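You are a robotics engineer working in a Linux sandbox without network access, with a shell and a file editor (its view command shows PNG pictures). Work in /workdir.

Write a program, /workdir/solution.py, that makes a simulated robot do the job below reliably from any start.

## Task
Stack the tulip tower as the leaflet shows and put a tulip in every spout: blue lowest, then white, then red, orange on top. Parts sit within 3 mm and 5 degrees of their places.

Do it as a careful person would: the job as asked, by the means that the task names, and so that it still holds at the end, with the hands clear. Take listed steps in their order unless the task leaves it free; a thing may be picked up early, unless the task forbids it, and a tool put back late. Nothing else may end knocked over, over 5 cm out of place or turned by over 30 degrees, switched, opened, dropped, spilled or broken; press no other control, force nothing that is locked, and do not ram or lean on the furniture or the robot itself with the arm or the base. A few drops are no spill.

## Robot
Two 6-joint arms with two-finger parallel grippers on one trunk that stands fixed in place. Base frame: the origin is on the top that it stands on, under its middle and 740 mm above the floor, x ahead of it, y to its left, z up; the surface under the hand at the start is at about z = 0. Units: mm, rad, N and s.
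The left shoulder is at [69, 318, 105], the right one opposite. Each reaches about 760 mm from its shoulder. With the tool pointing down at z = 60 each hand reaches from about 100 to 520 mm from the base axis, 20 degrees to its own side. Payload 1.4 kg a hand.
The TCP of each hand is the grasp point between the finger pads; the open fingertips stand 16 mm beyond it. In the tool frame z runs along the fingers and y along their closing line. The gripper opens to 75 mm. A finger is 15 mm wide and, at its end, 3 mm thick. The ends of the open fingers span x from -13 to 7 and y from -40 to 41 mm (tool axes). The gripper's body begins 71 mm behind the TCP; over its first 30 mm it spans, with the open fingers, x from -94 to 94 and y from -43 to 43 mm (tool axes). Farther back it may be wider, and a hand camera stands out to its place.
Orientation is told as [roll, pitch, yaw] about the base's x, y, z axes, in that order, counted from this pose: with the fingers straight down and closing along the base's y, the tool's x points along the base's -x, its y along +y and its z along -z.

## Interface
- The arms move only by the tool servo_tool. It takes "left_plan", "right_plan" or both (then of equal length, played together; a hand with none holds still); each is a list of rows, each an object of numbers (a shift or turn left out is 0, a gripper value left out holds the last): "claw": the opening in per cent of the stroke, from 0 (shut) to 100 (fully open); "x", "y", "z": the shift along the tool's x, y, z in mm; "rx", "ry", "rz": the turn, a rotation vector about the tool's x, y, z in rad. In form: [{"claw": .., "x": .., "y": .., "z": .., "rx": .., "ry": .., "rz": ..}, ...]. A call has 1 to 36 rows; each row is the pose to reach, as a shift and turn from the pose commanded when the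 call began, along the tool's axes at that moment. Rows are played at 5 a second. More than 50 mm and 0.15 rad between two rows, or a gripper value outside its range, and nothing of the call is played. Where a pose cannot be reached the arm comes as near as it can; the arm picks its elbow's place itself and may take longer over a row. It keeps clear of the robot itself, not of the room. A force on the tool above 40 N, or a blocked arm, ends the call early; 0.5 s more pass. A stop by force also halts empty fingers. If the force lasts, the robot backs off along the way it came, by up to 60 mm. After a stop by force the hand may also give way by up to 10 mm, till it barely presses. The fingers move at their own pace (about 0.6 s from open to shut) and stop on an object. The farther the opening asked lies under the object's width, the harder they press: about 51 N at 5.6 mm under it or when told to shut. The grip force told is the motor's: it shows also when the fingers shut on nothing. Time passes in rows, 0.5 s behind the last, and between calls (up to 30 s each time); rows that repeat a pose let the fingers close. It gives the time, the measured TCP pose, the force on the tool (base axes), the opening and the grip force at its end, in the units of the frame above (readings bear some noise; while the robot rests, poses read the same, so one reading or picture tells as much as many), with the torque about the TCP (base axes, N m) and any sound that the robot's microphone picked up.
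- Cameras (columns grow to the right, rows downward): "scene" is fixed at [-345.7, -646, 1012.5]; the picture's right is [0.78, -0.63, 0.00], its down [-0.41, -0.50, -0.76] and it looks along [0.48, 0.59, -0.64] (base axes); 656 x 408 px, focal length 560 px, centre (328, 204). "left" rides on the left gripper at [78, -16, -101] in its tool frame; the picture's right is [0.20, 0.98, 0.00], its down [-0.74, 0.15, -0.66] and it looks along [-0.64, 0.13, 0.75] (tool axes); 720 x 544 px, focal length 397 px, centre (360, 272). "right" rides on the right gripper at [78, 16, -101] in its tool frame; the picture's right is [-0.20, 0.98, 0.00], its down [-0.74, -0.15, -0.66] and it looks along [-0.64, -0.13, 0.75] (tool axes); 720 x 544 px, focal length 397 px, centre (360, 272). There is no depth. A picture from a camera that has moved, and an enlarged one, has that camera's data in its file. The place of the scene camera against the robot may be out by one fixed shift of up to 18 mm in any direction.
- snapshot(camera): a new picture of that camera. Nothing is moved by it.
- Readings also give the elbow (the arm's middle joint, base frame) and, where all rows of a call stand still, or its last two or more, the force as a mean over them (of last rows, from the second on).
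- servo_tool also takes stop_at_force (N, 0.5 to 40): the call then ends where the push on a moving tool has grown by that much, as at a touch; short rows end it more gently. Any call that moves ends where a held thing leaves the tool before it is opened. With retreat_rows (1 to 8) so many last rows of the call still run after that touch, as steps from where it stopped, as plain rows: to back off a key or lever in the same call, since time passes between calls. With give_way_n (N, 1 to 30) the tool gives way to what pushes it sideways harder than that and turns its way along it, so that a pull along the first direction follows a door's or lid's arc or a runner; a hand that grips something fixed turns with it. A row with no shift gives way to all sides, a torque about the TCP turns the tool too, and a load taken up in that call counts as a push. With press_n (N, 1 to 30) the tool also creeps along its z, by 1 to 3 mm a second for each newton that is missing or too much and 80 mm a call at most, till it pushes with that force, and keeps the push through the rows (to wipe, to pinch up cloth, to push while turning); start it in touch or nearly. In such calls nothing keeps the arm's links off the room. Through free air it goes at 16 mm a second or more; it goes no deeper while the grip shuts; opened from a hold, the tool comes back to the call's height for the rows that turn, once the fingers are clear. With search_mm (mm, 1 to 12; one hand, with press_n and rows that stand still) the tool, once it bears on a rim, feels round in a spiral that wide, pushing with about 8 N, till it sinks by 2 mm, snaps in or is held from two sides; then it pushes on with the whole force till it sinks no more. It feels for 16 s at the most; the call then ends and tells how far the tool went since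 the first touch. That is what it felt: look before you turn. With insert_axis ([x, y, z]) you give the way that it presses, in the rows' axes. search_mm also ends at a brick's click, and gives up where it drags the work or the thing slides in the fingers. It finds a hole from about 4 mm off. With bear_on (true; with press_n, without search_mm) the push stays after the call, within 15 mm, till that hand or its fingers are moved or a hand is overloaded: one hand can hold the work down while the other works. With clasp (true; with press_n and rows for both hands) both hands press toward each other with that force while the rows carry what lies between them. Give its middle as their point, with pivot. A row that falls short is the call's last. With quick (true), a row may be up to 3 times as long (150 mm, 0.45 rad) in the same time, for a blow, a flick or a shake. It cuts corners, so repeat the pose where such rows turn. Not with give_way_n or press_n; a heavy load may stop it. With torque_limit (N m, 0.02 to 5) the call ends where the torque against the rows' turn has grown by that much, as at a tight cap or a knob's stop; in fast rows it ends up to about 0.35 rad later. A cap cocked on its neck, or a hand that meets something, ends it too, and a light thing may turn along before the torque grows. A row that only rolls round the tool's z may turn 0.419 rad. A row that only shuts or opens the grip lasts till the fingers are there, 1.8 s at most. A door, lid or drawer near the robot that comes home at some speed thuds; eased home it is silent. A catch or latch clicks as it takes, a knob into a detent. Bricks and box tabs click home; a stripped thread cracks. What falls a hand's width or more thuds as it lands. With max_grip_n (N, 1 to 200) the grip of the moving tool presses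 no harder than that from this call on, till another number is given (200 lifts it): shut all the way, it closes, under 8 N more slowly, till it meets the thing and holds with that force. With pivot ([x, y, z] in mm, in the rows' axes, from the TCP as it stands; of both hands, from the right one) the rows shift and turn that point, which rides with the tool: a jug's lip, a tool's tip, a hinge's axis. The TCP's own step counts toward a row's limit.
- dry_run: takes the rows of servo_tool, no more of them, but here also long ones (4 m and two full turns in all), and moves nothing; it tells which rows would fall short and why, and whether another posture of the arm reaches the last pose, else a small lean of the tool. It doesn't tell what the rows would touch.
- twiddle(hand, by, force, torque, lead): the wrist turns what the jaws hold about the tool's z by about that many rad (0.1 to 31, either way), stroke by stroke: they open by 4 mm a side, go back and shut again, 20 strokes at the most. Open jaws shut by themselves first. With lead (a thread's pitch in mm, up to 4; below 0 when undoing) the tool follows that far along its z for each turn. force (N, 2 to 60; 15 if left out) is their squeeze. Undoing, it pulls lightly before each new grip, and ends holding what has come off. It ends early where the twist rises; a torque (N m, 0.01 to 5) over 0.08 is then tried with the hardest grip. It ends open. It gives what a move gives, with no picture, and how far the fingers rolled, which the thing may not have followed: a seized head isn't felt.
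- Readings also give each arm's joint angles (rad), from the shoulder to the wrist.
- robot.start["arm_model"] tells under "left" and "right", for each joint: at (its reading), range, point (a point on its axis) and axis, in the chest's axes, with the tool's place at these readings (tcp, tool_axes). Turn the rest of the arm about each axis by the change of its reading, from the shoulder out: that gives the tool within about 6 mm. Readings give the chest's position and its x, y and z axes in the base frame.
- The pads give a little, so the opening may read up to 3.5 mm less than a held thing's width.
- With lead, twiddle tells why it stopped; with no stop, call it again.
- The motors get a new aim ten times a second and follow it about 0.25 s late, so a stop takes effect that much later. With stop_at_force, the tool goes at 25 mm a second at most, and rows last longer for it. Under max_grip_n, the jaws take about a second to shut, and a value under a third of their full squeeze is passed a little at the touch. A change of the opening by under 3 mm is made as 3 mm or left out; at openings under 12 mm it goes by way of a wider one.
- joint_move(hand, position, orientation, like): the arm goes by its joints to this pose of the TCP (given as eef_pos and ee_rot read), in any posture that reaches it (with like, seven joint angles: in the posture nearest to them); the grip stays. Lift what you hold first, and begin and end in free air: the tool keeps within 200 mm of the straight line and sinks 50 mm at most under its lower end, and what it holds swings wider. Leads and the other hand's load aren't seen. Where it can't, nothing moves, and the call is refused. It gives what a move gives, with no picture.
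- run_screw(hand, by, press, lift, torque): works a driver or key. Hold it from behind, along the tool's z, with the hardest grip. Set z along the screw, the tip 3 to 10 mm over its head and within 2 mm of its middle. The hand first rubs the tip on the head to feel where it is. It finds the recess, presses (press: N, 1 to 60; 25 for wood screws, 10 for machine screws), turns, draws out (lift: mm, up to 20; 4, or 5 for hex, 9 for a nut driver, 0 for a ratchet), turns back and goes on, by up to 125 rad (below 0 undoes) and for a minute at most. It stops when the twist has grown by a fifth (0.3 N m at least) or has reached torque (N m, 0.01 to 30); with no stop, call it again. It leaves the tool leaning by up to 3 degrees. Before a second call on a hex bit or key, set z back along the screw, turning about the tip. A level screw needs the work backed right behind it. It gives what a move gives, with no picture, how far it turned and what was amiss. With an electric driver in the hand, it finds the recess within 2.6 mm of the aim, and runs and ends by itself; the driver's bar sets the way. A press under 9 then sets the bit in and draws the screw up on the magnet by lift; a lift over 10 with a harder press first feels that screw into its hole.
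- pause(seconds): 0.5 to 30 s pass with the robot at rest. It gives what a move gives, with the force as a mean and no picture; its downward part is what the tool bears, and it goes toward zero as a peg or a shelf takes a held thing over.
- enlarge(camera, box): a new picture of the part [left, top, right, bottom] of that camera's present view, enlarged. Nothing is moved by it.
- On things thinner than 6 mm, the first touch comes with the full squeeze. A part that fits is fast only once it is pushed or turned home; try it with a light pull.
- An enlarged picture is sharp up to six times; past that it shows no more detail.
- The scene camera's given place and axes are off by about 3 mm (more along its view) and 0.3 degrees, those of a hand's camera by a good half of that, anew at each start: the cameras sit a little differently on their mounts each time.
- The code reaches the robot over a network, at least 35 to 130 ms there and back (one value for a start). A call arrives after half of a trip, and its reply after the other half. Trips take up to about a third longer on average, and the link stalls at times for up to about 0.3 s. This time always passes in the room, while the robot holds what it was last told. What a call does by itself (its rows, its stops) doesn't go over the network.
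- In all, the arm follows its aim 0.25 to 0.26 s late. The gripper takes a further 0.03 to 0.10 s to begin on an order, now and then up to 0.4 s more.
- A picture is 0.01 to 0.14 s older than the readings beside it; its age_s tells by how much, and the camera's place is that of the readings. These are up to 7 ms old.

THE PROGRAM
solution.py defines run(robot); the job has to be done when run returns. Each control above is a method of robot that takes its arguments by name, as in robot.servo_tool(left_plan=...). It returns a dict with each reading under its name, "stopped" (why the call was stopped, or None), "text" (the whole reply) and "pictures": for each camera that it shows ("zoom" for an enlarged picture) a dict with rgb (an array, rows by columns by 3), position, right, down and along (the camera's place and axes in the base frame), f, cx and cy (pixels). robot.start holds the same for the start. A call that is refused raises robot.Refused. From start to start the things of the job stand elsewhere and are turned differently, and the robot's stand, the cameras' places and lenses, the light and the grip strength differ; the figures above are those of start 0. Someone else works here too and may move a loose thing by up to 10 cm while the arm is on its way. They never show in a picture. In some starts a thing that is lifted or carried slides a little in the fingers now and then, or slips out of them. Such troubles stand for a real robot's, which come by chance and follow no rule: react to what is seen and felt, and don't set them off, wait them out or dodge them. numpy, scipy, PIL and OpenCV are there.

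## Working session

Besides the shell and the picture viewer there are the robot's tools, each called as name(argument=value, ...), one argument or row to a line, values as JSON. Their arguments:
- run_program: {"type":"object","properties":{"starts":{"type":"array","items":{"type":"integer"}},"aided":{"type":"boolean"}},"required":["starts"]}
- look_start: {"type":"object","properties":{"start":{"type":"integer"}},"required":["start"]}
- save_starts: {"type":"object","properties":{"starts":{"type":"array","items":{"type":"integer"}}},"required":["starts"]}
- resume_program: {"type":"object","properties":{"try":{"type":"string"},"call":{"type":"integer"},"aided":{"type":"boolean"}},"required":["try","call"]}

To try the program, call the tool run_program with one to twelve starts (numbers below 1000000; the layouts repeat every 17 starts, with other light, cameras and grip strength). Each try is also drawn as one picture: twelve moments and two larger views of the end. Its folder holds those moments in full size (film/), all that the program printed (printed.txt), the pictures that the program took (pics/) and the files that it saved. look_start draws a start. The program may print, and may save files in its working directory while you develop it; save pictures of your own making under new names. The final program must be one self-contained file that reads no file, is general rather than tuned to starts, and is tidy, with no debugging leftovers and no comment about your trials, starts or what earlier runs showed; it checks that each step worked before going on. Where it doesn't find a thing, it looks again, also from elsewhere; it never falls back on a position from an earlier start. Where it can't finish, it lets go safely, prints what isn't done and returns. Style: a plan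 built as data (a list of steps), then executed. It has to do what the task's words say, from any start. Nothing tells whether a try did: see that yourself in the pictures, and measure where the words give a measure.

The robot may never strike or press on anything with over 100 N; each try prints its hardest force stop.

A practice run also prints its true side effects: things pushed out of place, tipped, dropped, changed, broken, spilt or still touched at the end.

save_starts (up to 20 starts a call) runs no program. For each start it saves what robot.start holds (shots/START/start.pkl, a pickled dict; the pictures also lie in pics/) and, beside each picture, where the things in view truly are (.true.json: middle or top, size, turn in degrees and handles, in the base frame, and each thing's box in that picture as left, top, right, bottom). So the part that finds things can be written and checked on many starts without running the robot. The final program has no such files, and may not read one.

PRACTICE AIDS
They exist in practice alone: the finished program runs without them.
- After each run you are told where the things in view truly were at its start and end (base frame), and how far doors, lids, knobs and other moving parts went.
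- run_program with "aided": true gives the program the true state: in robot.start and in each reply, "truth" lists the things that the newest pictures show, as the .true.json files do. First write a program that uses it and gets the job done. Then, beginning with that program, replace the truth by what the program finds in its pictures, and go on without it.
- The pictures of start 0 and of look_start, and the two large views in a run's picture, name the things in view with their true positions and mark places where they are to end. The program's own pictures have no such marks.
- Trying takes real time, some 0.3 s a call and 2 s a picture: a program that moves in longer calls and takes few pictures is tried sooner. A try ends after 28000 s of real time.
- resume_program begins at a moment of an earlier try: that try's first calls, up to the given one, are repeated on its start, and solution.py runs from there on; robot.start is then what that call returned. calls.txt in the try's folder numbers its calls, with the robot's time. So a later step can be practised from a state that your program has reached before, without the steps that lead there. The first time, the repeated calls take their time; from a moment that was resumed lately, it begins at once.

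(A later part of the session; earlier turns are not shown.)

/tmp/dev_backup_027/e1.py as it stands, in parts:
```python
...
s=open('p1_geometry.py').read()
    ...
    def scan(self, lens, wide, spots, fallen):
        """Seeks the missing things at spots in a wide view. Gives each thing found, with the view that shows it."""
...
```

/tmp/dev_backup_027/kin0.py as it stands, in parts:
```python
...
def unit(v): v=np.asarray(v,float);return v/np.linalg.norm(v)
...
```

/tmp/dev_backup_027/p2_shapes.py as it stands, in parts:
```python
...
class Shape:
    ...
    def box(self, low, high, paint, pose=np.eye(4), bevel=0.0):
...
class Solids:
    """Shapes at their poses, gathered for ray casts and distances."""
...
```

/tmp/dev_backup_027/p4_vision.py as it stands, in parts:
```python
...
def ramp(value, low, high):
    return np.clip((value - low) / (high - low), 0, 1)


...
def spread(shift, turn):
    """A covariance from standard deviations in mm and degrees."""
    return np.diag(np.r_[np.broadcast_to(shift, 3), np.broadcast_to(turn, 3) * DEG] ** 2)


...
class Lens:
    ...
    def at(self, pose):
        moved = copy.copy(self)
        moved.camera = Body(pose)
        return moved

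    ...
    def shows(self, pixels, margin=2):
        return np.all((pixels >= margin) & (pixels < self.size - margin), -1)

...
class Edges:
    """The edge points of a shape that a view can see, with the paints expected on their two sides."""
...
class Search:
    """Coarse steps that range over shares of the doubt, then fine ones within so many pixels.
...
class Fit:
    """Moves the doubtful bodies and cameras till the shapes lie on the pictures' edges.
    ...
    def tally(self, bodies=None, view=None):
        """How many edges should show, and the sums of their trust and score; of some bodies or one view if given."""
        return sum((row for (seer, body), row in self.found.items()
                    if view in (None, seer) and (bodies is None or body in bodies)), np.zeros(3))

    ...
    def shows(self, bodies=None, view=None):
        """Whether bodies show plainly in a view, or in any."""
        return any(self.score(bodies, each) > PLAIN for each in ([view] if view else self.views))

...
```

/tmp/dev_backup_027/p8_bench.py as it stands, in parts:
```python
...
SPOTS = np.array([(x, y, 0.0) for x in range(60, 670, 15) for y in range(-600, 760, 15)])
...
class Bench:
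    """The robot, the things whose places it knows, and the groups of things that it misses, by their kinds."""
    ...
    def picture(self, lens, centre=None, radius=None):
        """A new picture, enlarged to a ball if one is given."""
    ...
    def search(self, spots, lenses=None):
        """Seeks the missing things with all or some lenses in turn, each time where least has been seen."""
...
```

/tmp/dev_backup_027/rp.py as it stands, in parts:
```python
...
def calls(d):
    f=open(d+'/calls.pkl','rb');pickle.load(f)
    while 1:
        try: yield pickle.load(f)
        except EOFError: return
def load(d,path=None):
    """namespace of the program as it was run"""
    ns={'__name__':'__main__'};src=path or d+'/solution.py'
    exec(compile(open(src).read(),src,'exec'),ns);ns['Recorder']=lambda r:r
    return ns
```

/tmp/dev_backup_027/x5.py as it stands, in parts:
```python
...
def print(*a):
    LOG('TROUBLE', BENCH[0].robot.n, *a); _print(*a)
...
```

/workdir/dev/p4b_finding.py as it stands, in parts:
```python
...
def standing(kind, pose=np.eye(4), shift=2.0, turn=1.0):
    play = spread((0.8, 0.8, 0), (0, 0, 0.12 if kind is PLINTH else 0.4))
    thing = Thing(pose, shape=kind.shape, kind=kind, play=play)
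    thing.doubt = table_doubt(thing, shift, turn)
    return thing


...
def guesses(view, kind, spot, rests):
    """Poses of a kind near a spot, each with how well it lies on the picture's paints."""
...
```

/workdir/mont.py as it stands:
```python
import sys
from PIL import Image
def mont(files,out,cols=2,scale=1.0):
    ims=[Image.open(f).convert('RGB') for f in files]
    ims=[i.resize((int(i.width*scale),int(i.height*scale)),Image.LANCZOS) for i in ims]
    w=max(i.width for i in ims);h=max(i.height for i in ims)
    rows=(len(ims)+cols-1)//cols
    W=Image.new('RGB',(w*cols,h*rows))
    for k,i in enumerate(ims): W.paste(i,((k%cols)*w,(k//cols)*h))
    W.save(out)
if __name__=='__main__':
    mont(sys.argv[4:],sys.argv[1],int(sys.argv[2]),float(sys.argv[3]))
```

View /workdir/runs/029_start230/film.png

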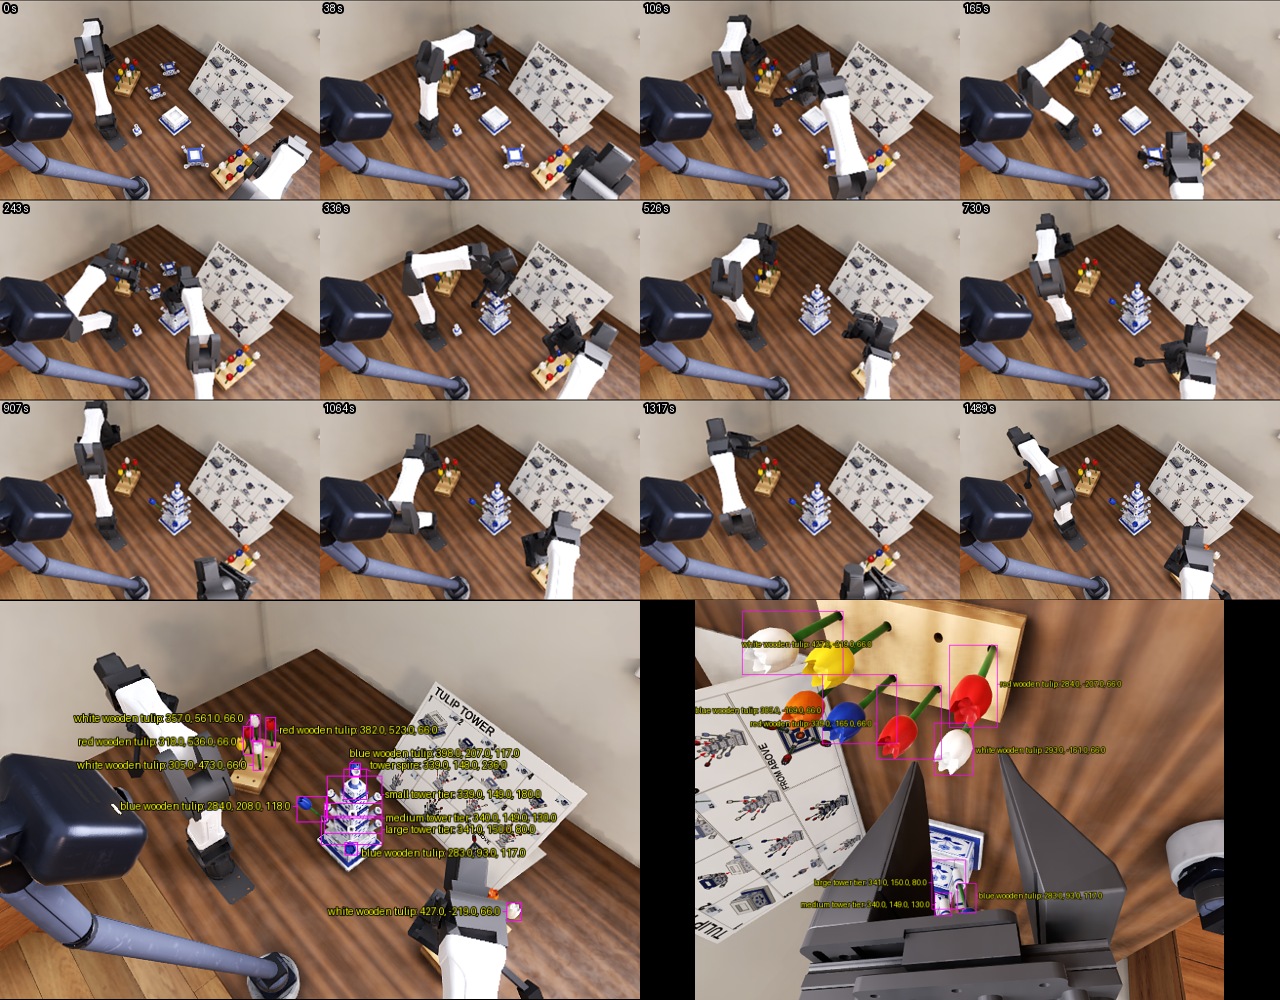

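```bash
cd /workdir/runs/029_start230; sed -n 10,43p dev.log | cut -c1-220; ls fits | head -40 | tr '\n' ' '; ls pics | head -12;  python /workdir/mont.py /tmp/m.png 3 0.9 pics/000_scene.png $(ls pics/*zoom* | sed -n 2p) fits/015_right.jpg fits/016_right.jpg fits/016_scene.jpg fits/017_right.jpg
```

```text
  fit 0 call 20 l:0.73/423 |  | l [ -9.3  -9.3 -10.3] [ 1.9  0.2 -0. ] 0.3s 
  fit 1 call 23 l:0.67/177 |  | l [-1.5 -0.3  5.3] [-1.3 -0.4  0.3] 0.3s 
  fit 2 call 26 l:0.80/495 |  | l [ 5.2 -0.7  0.8] [-0.  -1.   0.4] 0.4s 
  fit 3 call 29 r:0.43/530 | holde:0.32/59 tulip:0.01/91 tulip:0.02/92 | r [ -4.2 -14.4  -8.1] [-3.8 -1.4  0.8] 0.4s 
  fit 3 REJECTED
  fit 4 call 32 r:0.65/563 | tulip:0.08/62 | r [ -7.2  -9.7 -15.8] [-2.9 -2.6  0.9] 0.5s 
  fit 5 call 36 r:0.67/686 | tulip:0.37/75 | r [-3.6  1.3 -1.3] [-0.4 -0.1  0.4] 0.5s 
  fit 6 call 40 r:0.69/863 | tulip:0.11/80 | r [-2.2  0.4 -2.6] [-0.6 -0.3  0.3] 0.5s 
  fit 7 call 43 l:0.69/341 |  0.3s 
  fit 8 call 44 l:0.71/333 s:0.77/803 | holde:0.73/136 tulip:0.07/98 0.7s 
  fit 9 call 47 l:0.73/792 | tulip:0.07/92 0.4s 
  fit 10 call 48 l:0.72/795 s:0.78/865 | holde:0.71/124 tulip:0.07/184 0.8s 
  fit 11 call 51 l:0.89/729 |  | l [-2.5 -0.6  3. ] [-0.1 -0.4  0.1] 0.3s 
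  fit 12 call 52 l:0.88/731 s:0.88/749 | holde:0.74/152 0.6s 
READ 12 calls ['red', 'blu', 'whi', 'whi', 'red', 'yel', 'blu']
  fit 13 call 55 r:0.31/210 | holde:0.28/82 tulip:0.02/59 | r [2.1 3.4 5. ] [ 0.  -0.8  0.4] 0.2s 
  fit 13 REJECTED
  fit 14 call 58 r:0.38/516 | holde:0.04/55 tulip:0.04/88 tulip:0.01/90 | r [ 5.5  2.7 -0.1] [0.5 0.  0.2] 0.3s 
  fit 14 REJECTED
  fit 15 call 61 r:0.46/445 | tulip:0.08/50 | r [0.6 5.8 2.8] [ 0.9 -0.9  0.5] 0.6s 
  fit 16 call 62 r:0.45/447 s:0.62/545 | holde:0.44/89 tulip:0.08/76 tulip:0.06/124 0.9s 
  fit 17 call 62 s:0.61/554 | holde:0.44/74 tulip:0.04/47 tulip:0.01/70 0.2s 
  fit 18 call 65 r:0.18/489 | tulip:0.16/86 tulip:0.01/95 tulip:0.08/93 tulip:0.01/84 0.3s 
  fit 18 call 65 r:0.22/507 | tulip:0.15/85 tulip:0.01/91 tulip:0.09/92 tulip:0.01/83 0.5s AFRESH
  fit 18 REJECTED
  fit 19 call 68 r:0.49/692 | holde:0.26/69 tulip:0.02/92 tulip:0.03/96 0.3s 
  fit 19 REJECTED
  fit 20 call 71 r:0.34/698 | holde:0.28/78 tulip:0.01/66 tulip:0.02/90 tulip:0.02/85 tulip:0.01/88 | r [0.6 0.3 2.4] [ 0.4 -0.2  0.1] 0.3s 
  fit 20 REJECTED
  fit 21 call 74 r:0.48/710 | holde:0.38/46 tulip:0.01/75 tulip:0.01/64 tulip:0.01/75 0.4s 
  fit 21 REJECTED
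  fit 22 call 77 r:0.47/527 | tulip:0.12/52 tulip:0.04/52 tulip:0.09/52 tulip:0.04/51 0.5s 
  fit 22 REJECTED
READ 25 calls ['red', 'blu', 'tul', 'tul', 'whi', 'red', 'tul', 'tul']
000_left.jpg 001_left.jpg 002_left.jpg 003_right.jpg 004_right.jpg 005_right.jpg 006_right.jpg 007_left.jpg 008_left.jpg 008_scene.jpg 009_left.jpg 010_left.jpg 010_scene.jpg 011_left.jpg 012_left.jpg 012_scene.jpg 013_right.jpg 014_right.jpg 015_right.jpg 016_right.jpg 016_scene.jpg 017_scene.jpg 018_right.jpg 019_right.jpg 020_right.jpg 021_right.jpg 022_right.jpg 023_right.jpg 024_right.jpg 025_right.jpg 026_left.jpg 026_right.jpg 026_scene.jpg 027_left.jpg 027_right.jpg 027_scene.jpg 028_left.jpg 028_right.jpg 028_scene.jpg 029_left.jpg 000_left.json
000_left.png
000_right.json
000_right.png
000_scene.json
000_scene.png
001_scene.json
001_scene.png
002_zoom.json
002_zoom.png
003_zoom.json
003_zoom.pngTraceback (most recent call last):
  File "/workdir/mont.py", line 12, in <module>
    mont(sys.argv[4:],sys.argv[1],int(sys.argv[2]),float(sys.argv[3]))
    ~~~~^^^^^^^^^^^^^^^^^^^^^^^^^^^^^^^^^^^^^^^^^^^^^^^^^^^^^^^^^^^^^^
  File "/workdir/mont.py", line 4, in mont
    ims=[Image.open(f).convert('RGB') for f in files]
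         ~~~~~~~~~~^^^
    fp = builtins.open(filename, "rb")
FileNotFoundError: [Errno 2] No such file or directory: 'fits/017_right.jpg'
```

View /tmp/m.png

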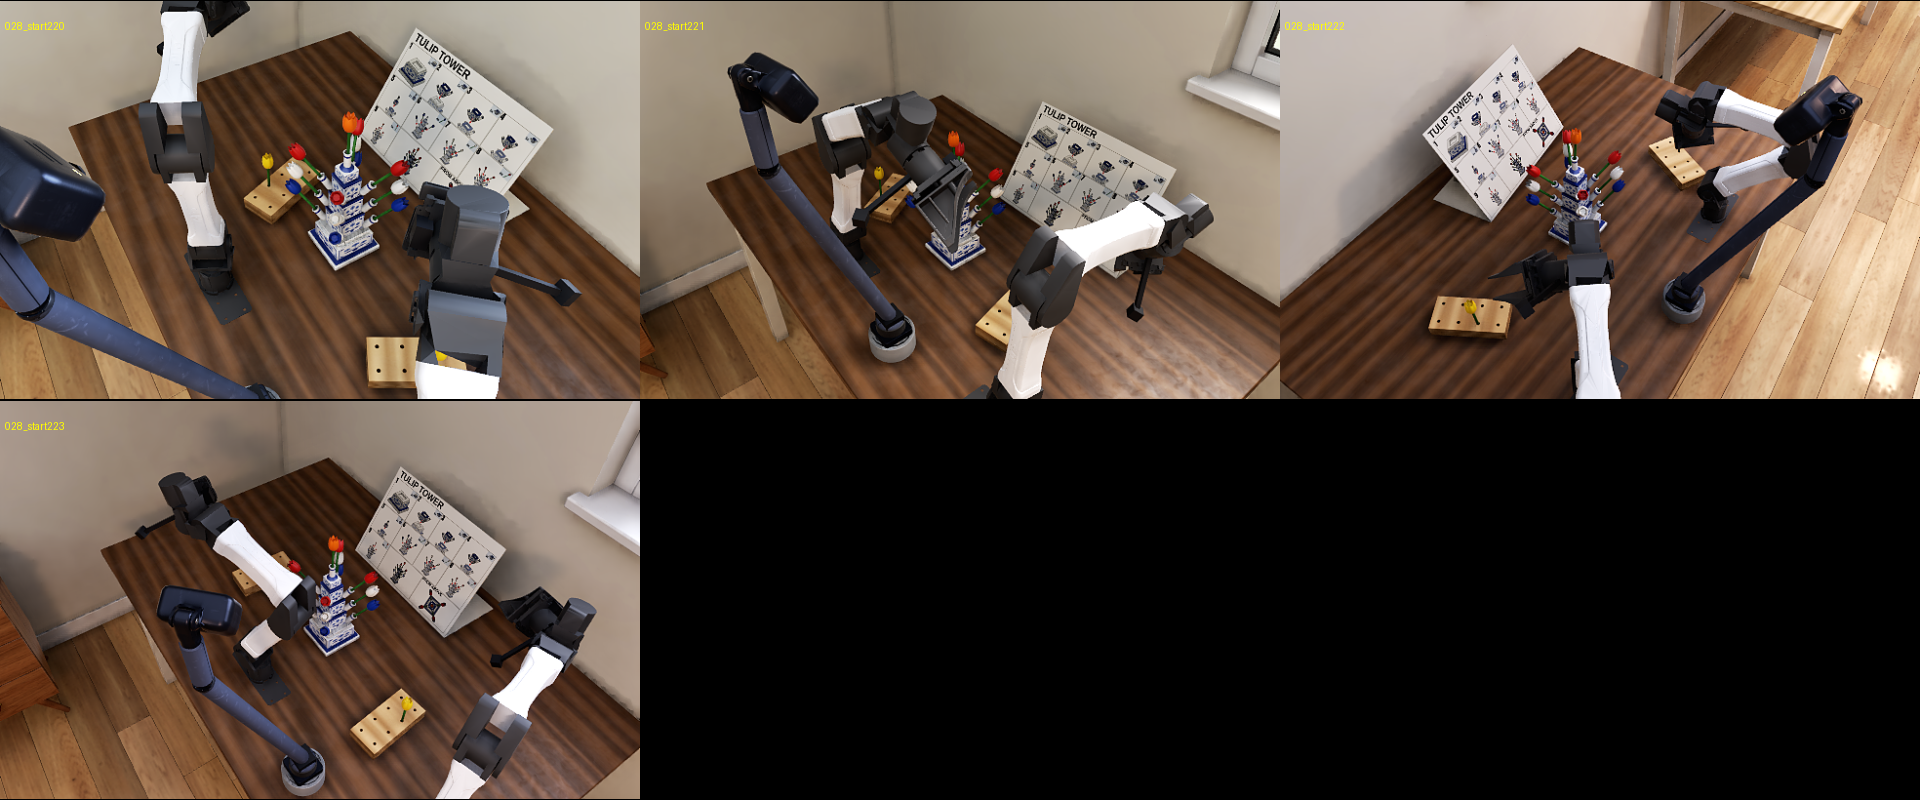

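```bash
cd /workdir/runs/029_start230; python /workdir/mont.py /tmp/m.png 3 0.9 pics/001_scene.png pics/003_zoom.png fits/015_right.jpg fits/016_right.jpg fits/016_scene.jpg fits/019_right.jpg
```

```text
(no output)
```

View /tmp/m.png

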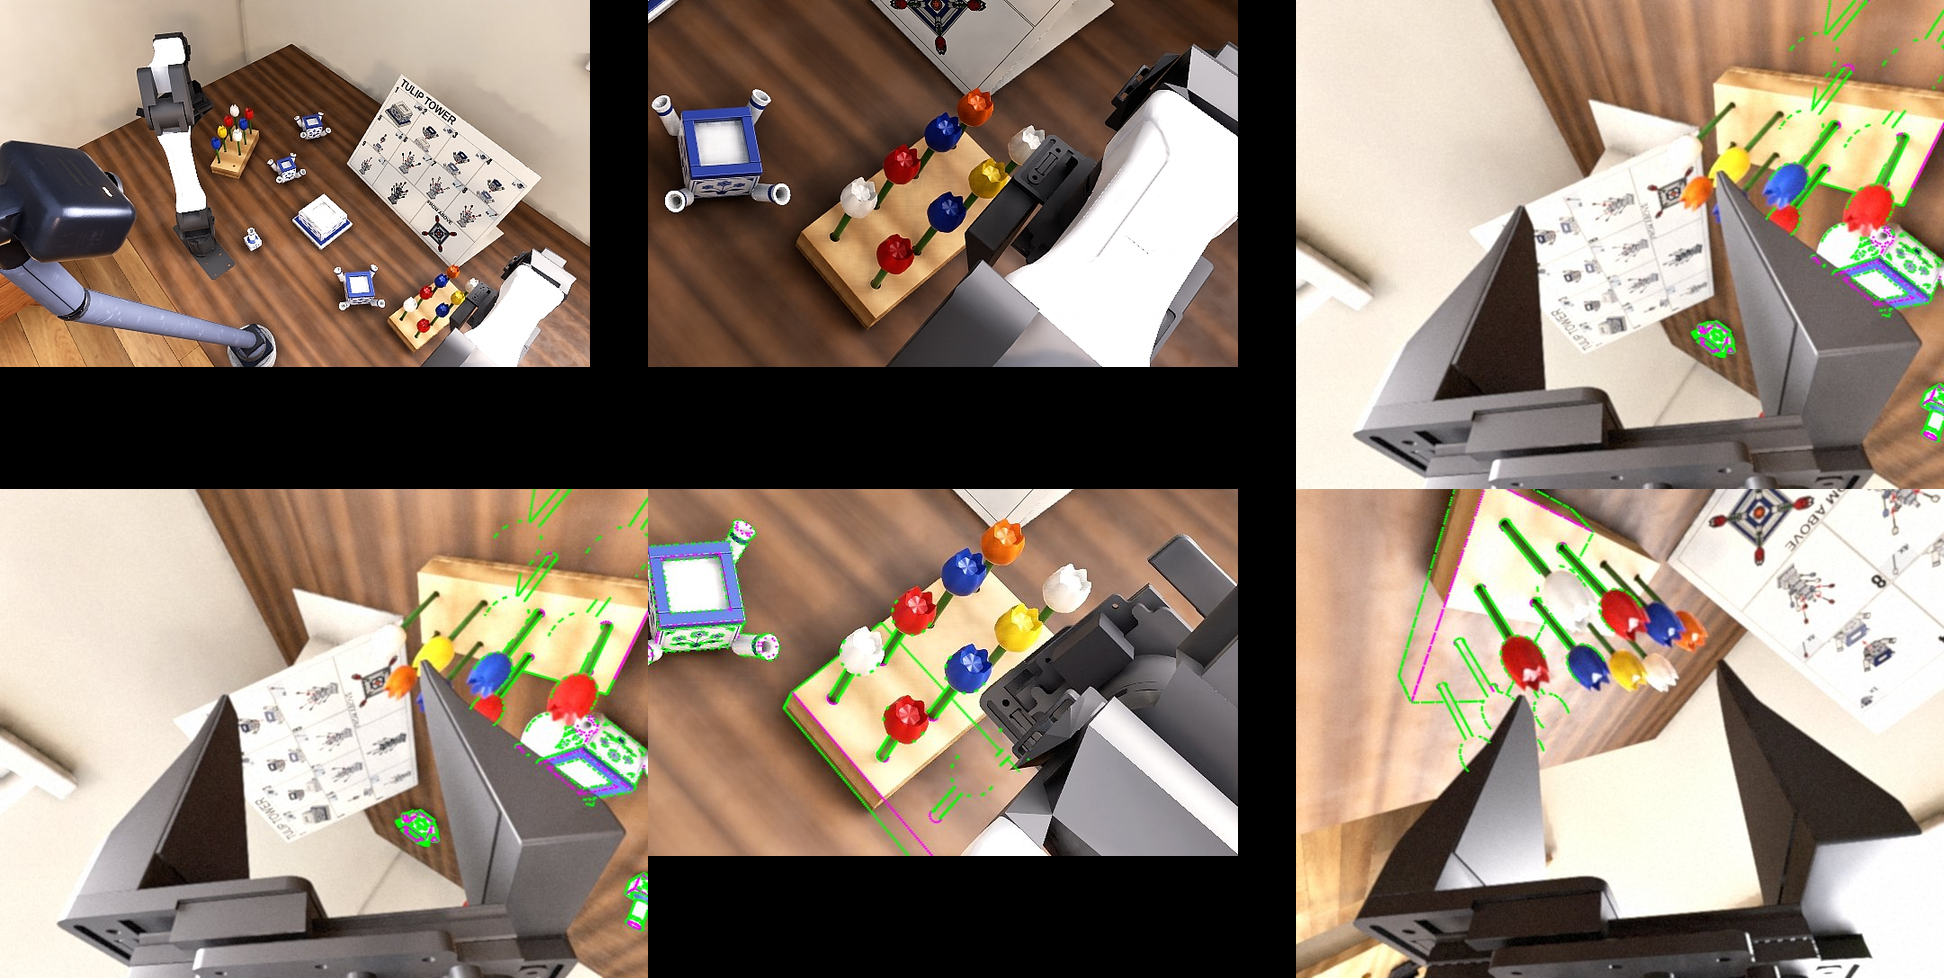

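```bash
cd /workdir; grep -h READ runs/02[5-9]_*/dev.log | awk '{print $2, gsub(/tul/,"")}' | sort -n | uniq -c; ls shots | wc -l; ls shots | tr '\n' ' '; cat dev/dv.py; cat dev/rp.py; cat /tmp/smoke.py; ls runs/*/calls.pkl | wc -l; df -h /workdir | tail -1
```

```text
      5 8 0
      3 9 0
      2 10 0
      5 12 0
     17 13 0
      5 14 0
      6 16 0
      9 17 0
      4 18 0
      8 20 0
     10 21 0
      2 24 0
      1 25 0
      1 25 4
      2 26 0
      1 27 0
      1 28 0
      1 28 1
      1 29 0
      3 29 1
      1 29 2
      2 29 5
      3 30 0
      1 30 2
      1 31 0
      1 34 0
23
0 1 12 14 15 17 18 2 22 24 27 28 3 38 41 47 55 6 67 7 8 84 9 import glob,pickle,json,time,sys
from PIL import Image
for f in sorted(glob.glob('/workdir/dev/p[0-9]*_*.py'),key=lambda f:f.replace('_','!')): exec(compile(open(f).read(),f,'exec'))
np.set_printoptions(precision=2,suppress=True,linewidth=200)
def draw(view,items,others=(),sc=1,gain=1):
    im=cv2.resize(np.clip(view.rgb*gain,0,255).astype(np.uint8),None,fx=sc,fy=sc,interpolation=cv2.INTER_CUBIC)
    S=Solids(list(items)+list(others))
    for sh,po in items:
        e=Edges(view,sh,po,S,3000)
        for p,w in zip(e.pixels,e.weights):
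            cv2.circle(im,tuple(np.rint(((p+.5)*sc-.5)*16).astype(int)),12,(0,255,0) if w>.5 else (255,0,255),-1,cv2.LINE_AA,4)
    return im
def sheet(ims,out='/tmp/a.png',cols=3,scale=1):
    ims=[cv2.resize(i,None,fx=scale,fy=scale,interpolation=cv2.INTER_AREA) for i in ims]
    h=max(i.shape[0] for i in ims);w=max(i.shape[1] for i in ims);rows=(len(ims)+cols-1)//cols
    W=np.zeros((h*rows,w*cols,3),np.uint8)
    for k,i in enumerate(ims): W[k//cols*h:k//cols*h+i.shape[0],k%cols*w:k%cols*w+i.shape[1]]=i
    Image.fromarray(W).save(out)

def wire(view,items,im=None,gain=1):
    im=np.clip(255*(view.rgb/255)**gain,0,255).astype(np.uint8).copy() if im is None else im
    for sh,po in items:
        for c in sh.corners:
            P=place(po,c)
            if ((P-view.eye)@view.pose[:3,2]).min()<5: continue
            cv2.polylines(im,[cv2.convexHull(np.rint(view.project(P)).astype(np.int32))],True,(0,255,0),1)
    return im
def loadpic(f):
    p=json.load(open(f[:-4]+'.json'));p['rgb']=np.array(Image.open(f).convert('RGB'));return p
def fixed(p,name='scene'): return View(name,p,Body(camera_pose(p)))
"""replay helper: from rp import *; R=Replay(dir)"""
import pickle,cv2,numpy as np,os,sys
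class End(BaseException): pass
class Replay:
    class Refused(Exception): pass
    def __init__(s,d,stop=None,strict=True):
        s.f=open(d+'/calls.pkl','rb');s.start=pickle.load(s.f);s.n=0;s.stop=stop;s.strict=strict
    def __getattr__(s,name):
        def call(**kw):
            if s.stop and s.n>=s.stop: raise End()
            try: nm,k,r=pickle.load(s.f)
            except EOFError: raise End()
            if nm!=name: print('DIVERGED at',s.n+1,nm,name);raise End()
            if k is None: raise s.Refused(r)
            s.n+=1;s.last=r
            r['pictures']={c:dict(p,rgb=cv2.imdecode(p['rgb'],1)) for c,p in r['pictures'].items()}
            return r
        return call
def calls(d):
    f=open(d+'/calls.pkl','rb');pickle.load(f)
    while 1:
        try: yield pickle.load(f)
        except EOFError: return
def load(d,path=None):
    """namespace of the program as it was run"""
    ns={'__name__':'__main__'};src=path or d+'/solution.py'
    exec(compile(open(src).read(),src,'exec'),ns);ns['Recorder']=lambda r:r
    return ns
import sys; sys.path.insert(0,'/workdir/dev')
from rp import *
ns={'__name__':'__main__'}
exec(compile(open('/workdir/solution.py').read(),'sol','exec'),ns)
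R=Replay(sys.argv[1],int(sys.argv[2]))
try: ns['run'](R)
except End: print('end at',R.n)
ns['print']('hello')
86
/dev/vda        252G   26G   56G  33% /
```

```bash
cd /workdir/dev; cat > r1.py <<'EOF'
"""first scan of recorded runs with the present code; prints candidates of the holders"""
from dv import *
import rp,os
class Fake:
    class Refused(Exception): pass
    def __init__(s,d):
        s.start=pickle.load(open(d+'/calls.pkl','rb'));s.z=[];s.wide=None;s.faked=0
        for nm,kw,r in rp.calls(d):
            if nm not in('snapshot','enlarge'): break
            p=next(iter(r['pictures'].values()));p=dict(p,rgb=cv2.imdecode(p['rgb'],1))
            if nm=='snapshot': s.wide=p
            else: s.z.append((np.array(kw['box']),p))
    def snapshot(s,camera): return {'pictures':{'scene':s.wide}}
    def enlarge(s,camera,box):
        b,p=min(s.z,key=lambda z:abs(z[0]-box).max())
        if abs(b-box).max()>8:
            s.faked+=1;w=s.wide;H,W=w['rgb'].shape[:2];k=W/(box[2]-box[0])
            im=cv2.resize(w['rgb'][box[1]:box[3],box[0]:box[2]],None,fx=k,fy=k,interpolation=cv2.INTER_CUBIC)
            p=dict(w,rgb=im,f=w['f']*k,cx=(w['cx']-box[0])*k,cy=(w['cy']-box[1])*k)
        return {'pictures':{'zoom':p}}
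def visible(view,kind,pose,known):
    own=Solids([(kind.shape,pose)]);al=Solids([(b.shape,b.pose) for b in known]+[(kind.shape,pose)])
    e0=Edges(view,kind.shape,pose,own,5000);e1=Edges(view,kind.shape,pose,al,5000)
    return (e1.weights@view.shows(e1.pixels))/(e0.weights.sum()+1e-9)
if __name__=='__main__':
    def rec(view, kinds, spot, known, fallen):
        results, sight = [(0, None, None)], np.r_[unit(spot - view.eye), 0, 0, 0]
        for kind in kinds:
            options = guesses(view, kind, spot, kind.rests if fallen else kind.rests[:1])
            for n,(g, pose) in enumerate(sorted(options, key=lambda option: -option[0])[:12 if kind.name=='holder' else 3]):
                trial, thing = view.at(view.pose), standing(kind, pose, 0.06 * kind.shape.reach, 8)
                trial.camera.pivot, trial.camera.doubt = np.zeros(3), np.outer(sight, sight) * 12 ** 2 + spread(0.01, 0.001)
                fit = Fit([(trial, [thing])], known, Search((1,), (8, 6, 4, 3, 2, 2)))
                count, trust, _ = fit.tally();s=trust / (count + 5) * ramp(count, 20, 80)
                if kind.name=='holder': print(n,'%.2f'%g,pose[:2,3].round(),round(np.degrees(np.arctan2(pose[1,0],pose[0,0]))),'->',thing.pose[:2,3].round(),round(np.degrees(np.arctan2(thing.pose[1,0],thing.pose[0,0]))),'share %.2f count %d vis %.2f'%(s,count,visible(trial,kind,thing.pose,known)))
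                if n<3: results.append((s, kind, thing.pose))
            if kind.name=='holder': print();break
        return max(results, key=lambda result: result[0])
    import dv;dv.recognise=rec
    R=Fake(sys.argv[1]);b=Bench(R);b.scan(b.scene,b.picture(b.scene),SPOTS,False)
EOF
export OMP_NUM_THREADS=1 OPENBLAS_NUM_THREADS=1; python r1.py /workdir/runs/029_start230
```

```text
0 0.56 [309. 495.] 120 -> [308. 492.] 123 share 0.71 count 326 vis 1.00
1 0.56 [309. 495.] -60 -> [308. 492.] -57 share 0.69 count 323 vis 1.00
2 0.35 [324. 555.] -150 -> [322. 556.] -147 share 0.37 count 325 vis 0.98
3 0.34 [324. 555.] 30 -> [322. 556.] 33 share 0.37 count 325 vis 0.98
4 0.32 [292. 524.] -30 -> [291. 521.] -29 share 0.21 count 339 vis 1.00
5 0.32 [331. 549.] 150 -> [329. 548.] 149 share 0.21 count 339 vis 1.00
6 0.31 [302. 516.] 105 -> [303. 513.] 104 share 0.21 count 320 vis 1.00
7 0.30 [293. 540.] 60 -> [297. 544.] 56 share 0.16 count 318 vis 0.92
8 0.29 [298. 488.] -45 -> [294. 483.] -46 share 0.14 count 320 vis 1.00
9 0.29 [315. 481.] -75 -> [317. 486.] -75 share 0.21 count 318 vis 1.00
10 0.29 [333. 522.] 135 -> [346. 518.] 124 share 0.33 count 326 vis 1.00
11 0.27 [300. 551.] 15 -> [296. 544.] 22 share 0.20 count 318 vis 0.95

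0 0.47 [ 354. -194.] 90 -> [ 353. -197.] 84 share 0.61 count 316 vis 0.94
1 0.43 [ 351. -192.] -90 -> [ 353. -197.] -95 share 0.61 count 314 vis 0.94
2 0.27 [ 309. -234.] 180 -> [ 302. -238.] 174 share 0.64 count 282 vis 0.54
3 0.26 [ 354. -200.] 75 -> [ 353. -197.] 84 share 0.61 count 316 vis 0.94
4 0.24 [ 354. -200.] -105 -> [ 353. -197.] -95 share 0.61 count 314 vis 0.94
5 0.23 [ 352. -240.] 0 -> [ 350. -243.] -5 share 0.52 count 267 vis 0.50
6 0.23 [ 313. -192.] 165 -> [ 308. -192.] 174 share 0.35 count 328 vis 0.76
7 0.21 [ 313. -192.] -15 -> [ 308. -192.] -6 share 0.36 count 331 vis 0.76
8 0.21 [ 366. -170.] -75 -> [ 359. -174.] -76 share 0.14 count 342 vis 0.97
9 0.21 [ 356. -218.] 45 -> [ 357. -219.] 43 share 0.17 count 318 vis 0.62
10 0.19 [ 355. -184.] -120 -> [ 358. -183.] -120 share 0.15 count 320 vis 0.85
11 0.19 [ 360. -205.] 105 -> [ 359. -205.] 104 share 0.11 count 320 vis 0.80
```

```bash
cd /workdir; cat > /tmp/a.py <<'EOF'
import glob,re
rows=[]
for f in sorted(glob.glob('runs/02[4-9]_*/dev.log')):
    sc=[];rej=0
    for l in open(f):
        if l.startswith('READ'):
            if sc or rej: rows.append((max(sc or [0]),sum(sc)/max(len(sc),1),len(sc),rej,f[5:17],l.strip()[5:]))
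            sc=[];rej=0
        elif l.startswith(('ITEM','   after','TROUBLE')): sc=[];rej=0
        elif 'REJECTED' in l: rej+=1
        elif ' s:' in l:
            m=re.search(r'\| holde:([\d.]+)/(\d+)',l)
            if m: sc.append(float(m[1]))
rows.sort()
for r in rows[:28]: print('%.2f %.2f'%r[:2],*r[2:])
print(len(rows));print([r for r in rows if r[3]>1 and '230' not in r[4]])
EOF
python /tmp/a.py
```

```text
0.39 0.36 4 5 029_start230 30 calls ['red', 'tul', 'whi', 'red', 'tul']
0.44 0.44 2 7 029_start230 25 calls ['red', 'blu', 'tul', 'tul', 'whi', 'red', 'tul', 'tul']
0.46 0.32 2 2 029_start230 18 calls ['red', 'whi', 'red']
0.47 0.37 2 6 029_start230 28 calls ['red', 'whi', 'red', 'tul']
0.47 0.37 2 6 029_start230 29 calls ['red', 'whi', 'red', 'tul']
0.47 0.39 5 4 029_start230 29 calls ['red', 'whi', 'red', 'tul']
0.47 0.40 3 5 029_start230 30 calls ['red', 'whi', 'red']
0.48 0.46 2 3 029_start230 21 calls ['red', 'whi', 'red']
0.51 0.51 1 6 029_start230 29 calls ['red', 'tul', 'tul', 'tul', 'whi', 'red', 'tul', 'tul']
0.59 0.56 5 0 025_start103 20 calls ['whi', 'red', 'blu', 'ora', 'red', 'blu', 'yel', 'whi']
0.59 0.58 8 0 025_start14/ 27 calls ['whi', 'red', 'blu', 'ora', 'red', 'blu', 'yel', 'whi']
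0.62 0.57 6 0 026_start14/ 24 calls ['whi', 'red', 'blu', 'ora', 'red', 'blu', 'yel', 'whi']
0.62 0.58 6 2 027_start212 34 calls ['whi', 'yel', 'blu', 'red', 'ora', 'blu', 'red', 'whi']
0.62 0.61 4 0 026_start202 16 calls ['whi', 'yel', 'blu', 'red', 'ora', 'blu', 'red', 'whi']
0.63 0.58 7 1 029_start229 29 calls ['whi', 'tul', 'blu', 'red', 'ora', 'blu', 'red', 'whi']
0.65 0.58 2 5 029_start230 29 calls ['red', 'tul', 'whi', 'red', 'tul']
0.65 0.59 4 0 027_start216 16 calls ['whi', 'yel', 'blu', 'red', 'ora', 'blu', 'red', 'whi']
0.65 0.64 2 0 029_start226 8 calls ['whi', 'red', 'blu', 'ora', 'red', 'blu', 'yel', 'whi']
0.65 0.64 3 0 026_start206 13 calls ['whi', 'red', 'blu', 'ora', 'red', 'blu', 'yel', 'whi']
0.66 0.51 2 7 029_start230 29 calls ['red', 'tul', 'tul', 'tul', 'whi', 'red', 'tul', 'tul']
0.66 0.64 3 0 027_start218 13 calls ['whi', 'red', 'blu', 'ora', 'red', 'blu', 'yel', 'whi']
0.66 0.64 3 0 027_start220 13 calls ['whi', 'red', 'blu', 'ora', 'red', 'blu', 'yel', 'whi']
0.66 0.64 3 0 029_start232 13 calls ['whi', 'red', 'blu', 'ora', 'red', 'blu', 'yel', 'whi']
0.66 0.65 4 0 026_start204 18 calls ['red', 'blu', 'whi', 'whi', 'red', 'yel', 'blu']
0.67 0.60 5 0 027_start228 20 calls ['whi', 'red', 'blu', 'ora', 'red', 'blu', 'yel', 'whi']
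0.67 0.62 4 0 028_start220 17 calls ['whi', 'red', 'blu', 'ora', 'red', 'blu', 'yel', 'whi']
0.67 0.64 2 0 027_start212 9 calls ['red', 'blu', 'whi', 'whi', 'red', 'yel', 'blu']
0.67 0.64 5 0 026_start208 21 calls ['whi', 'yel', 'blu', 'red', 'ora', 'blu', 'red', 'whi']
96
[(0.62, 0.5766666666666667, 6, 2, '027_start212', "34 calls ['whi', 'yel', 'blu', 'red', 'ora', 'blu', 'red', 'whi']")]
```

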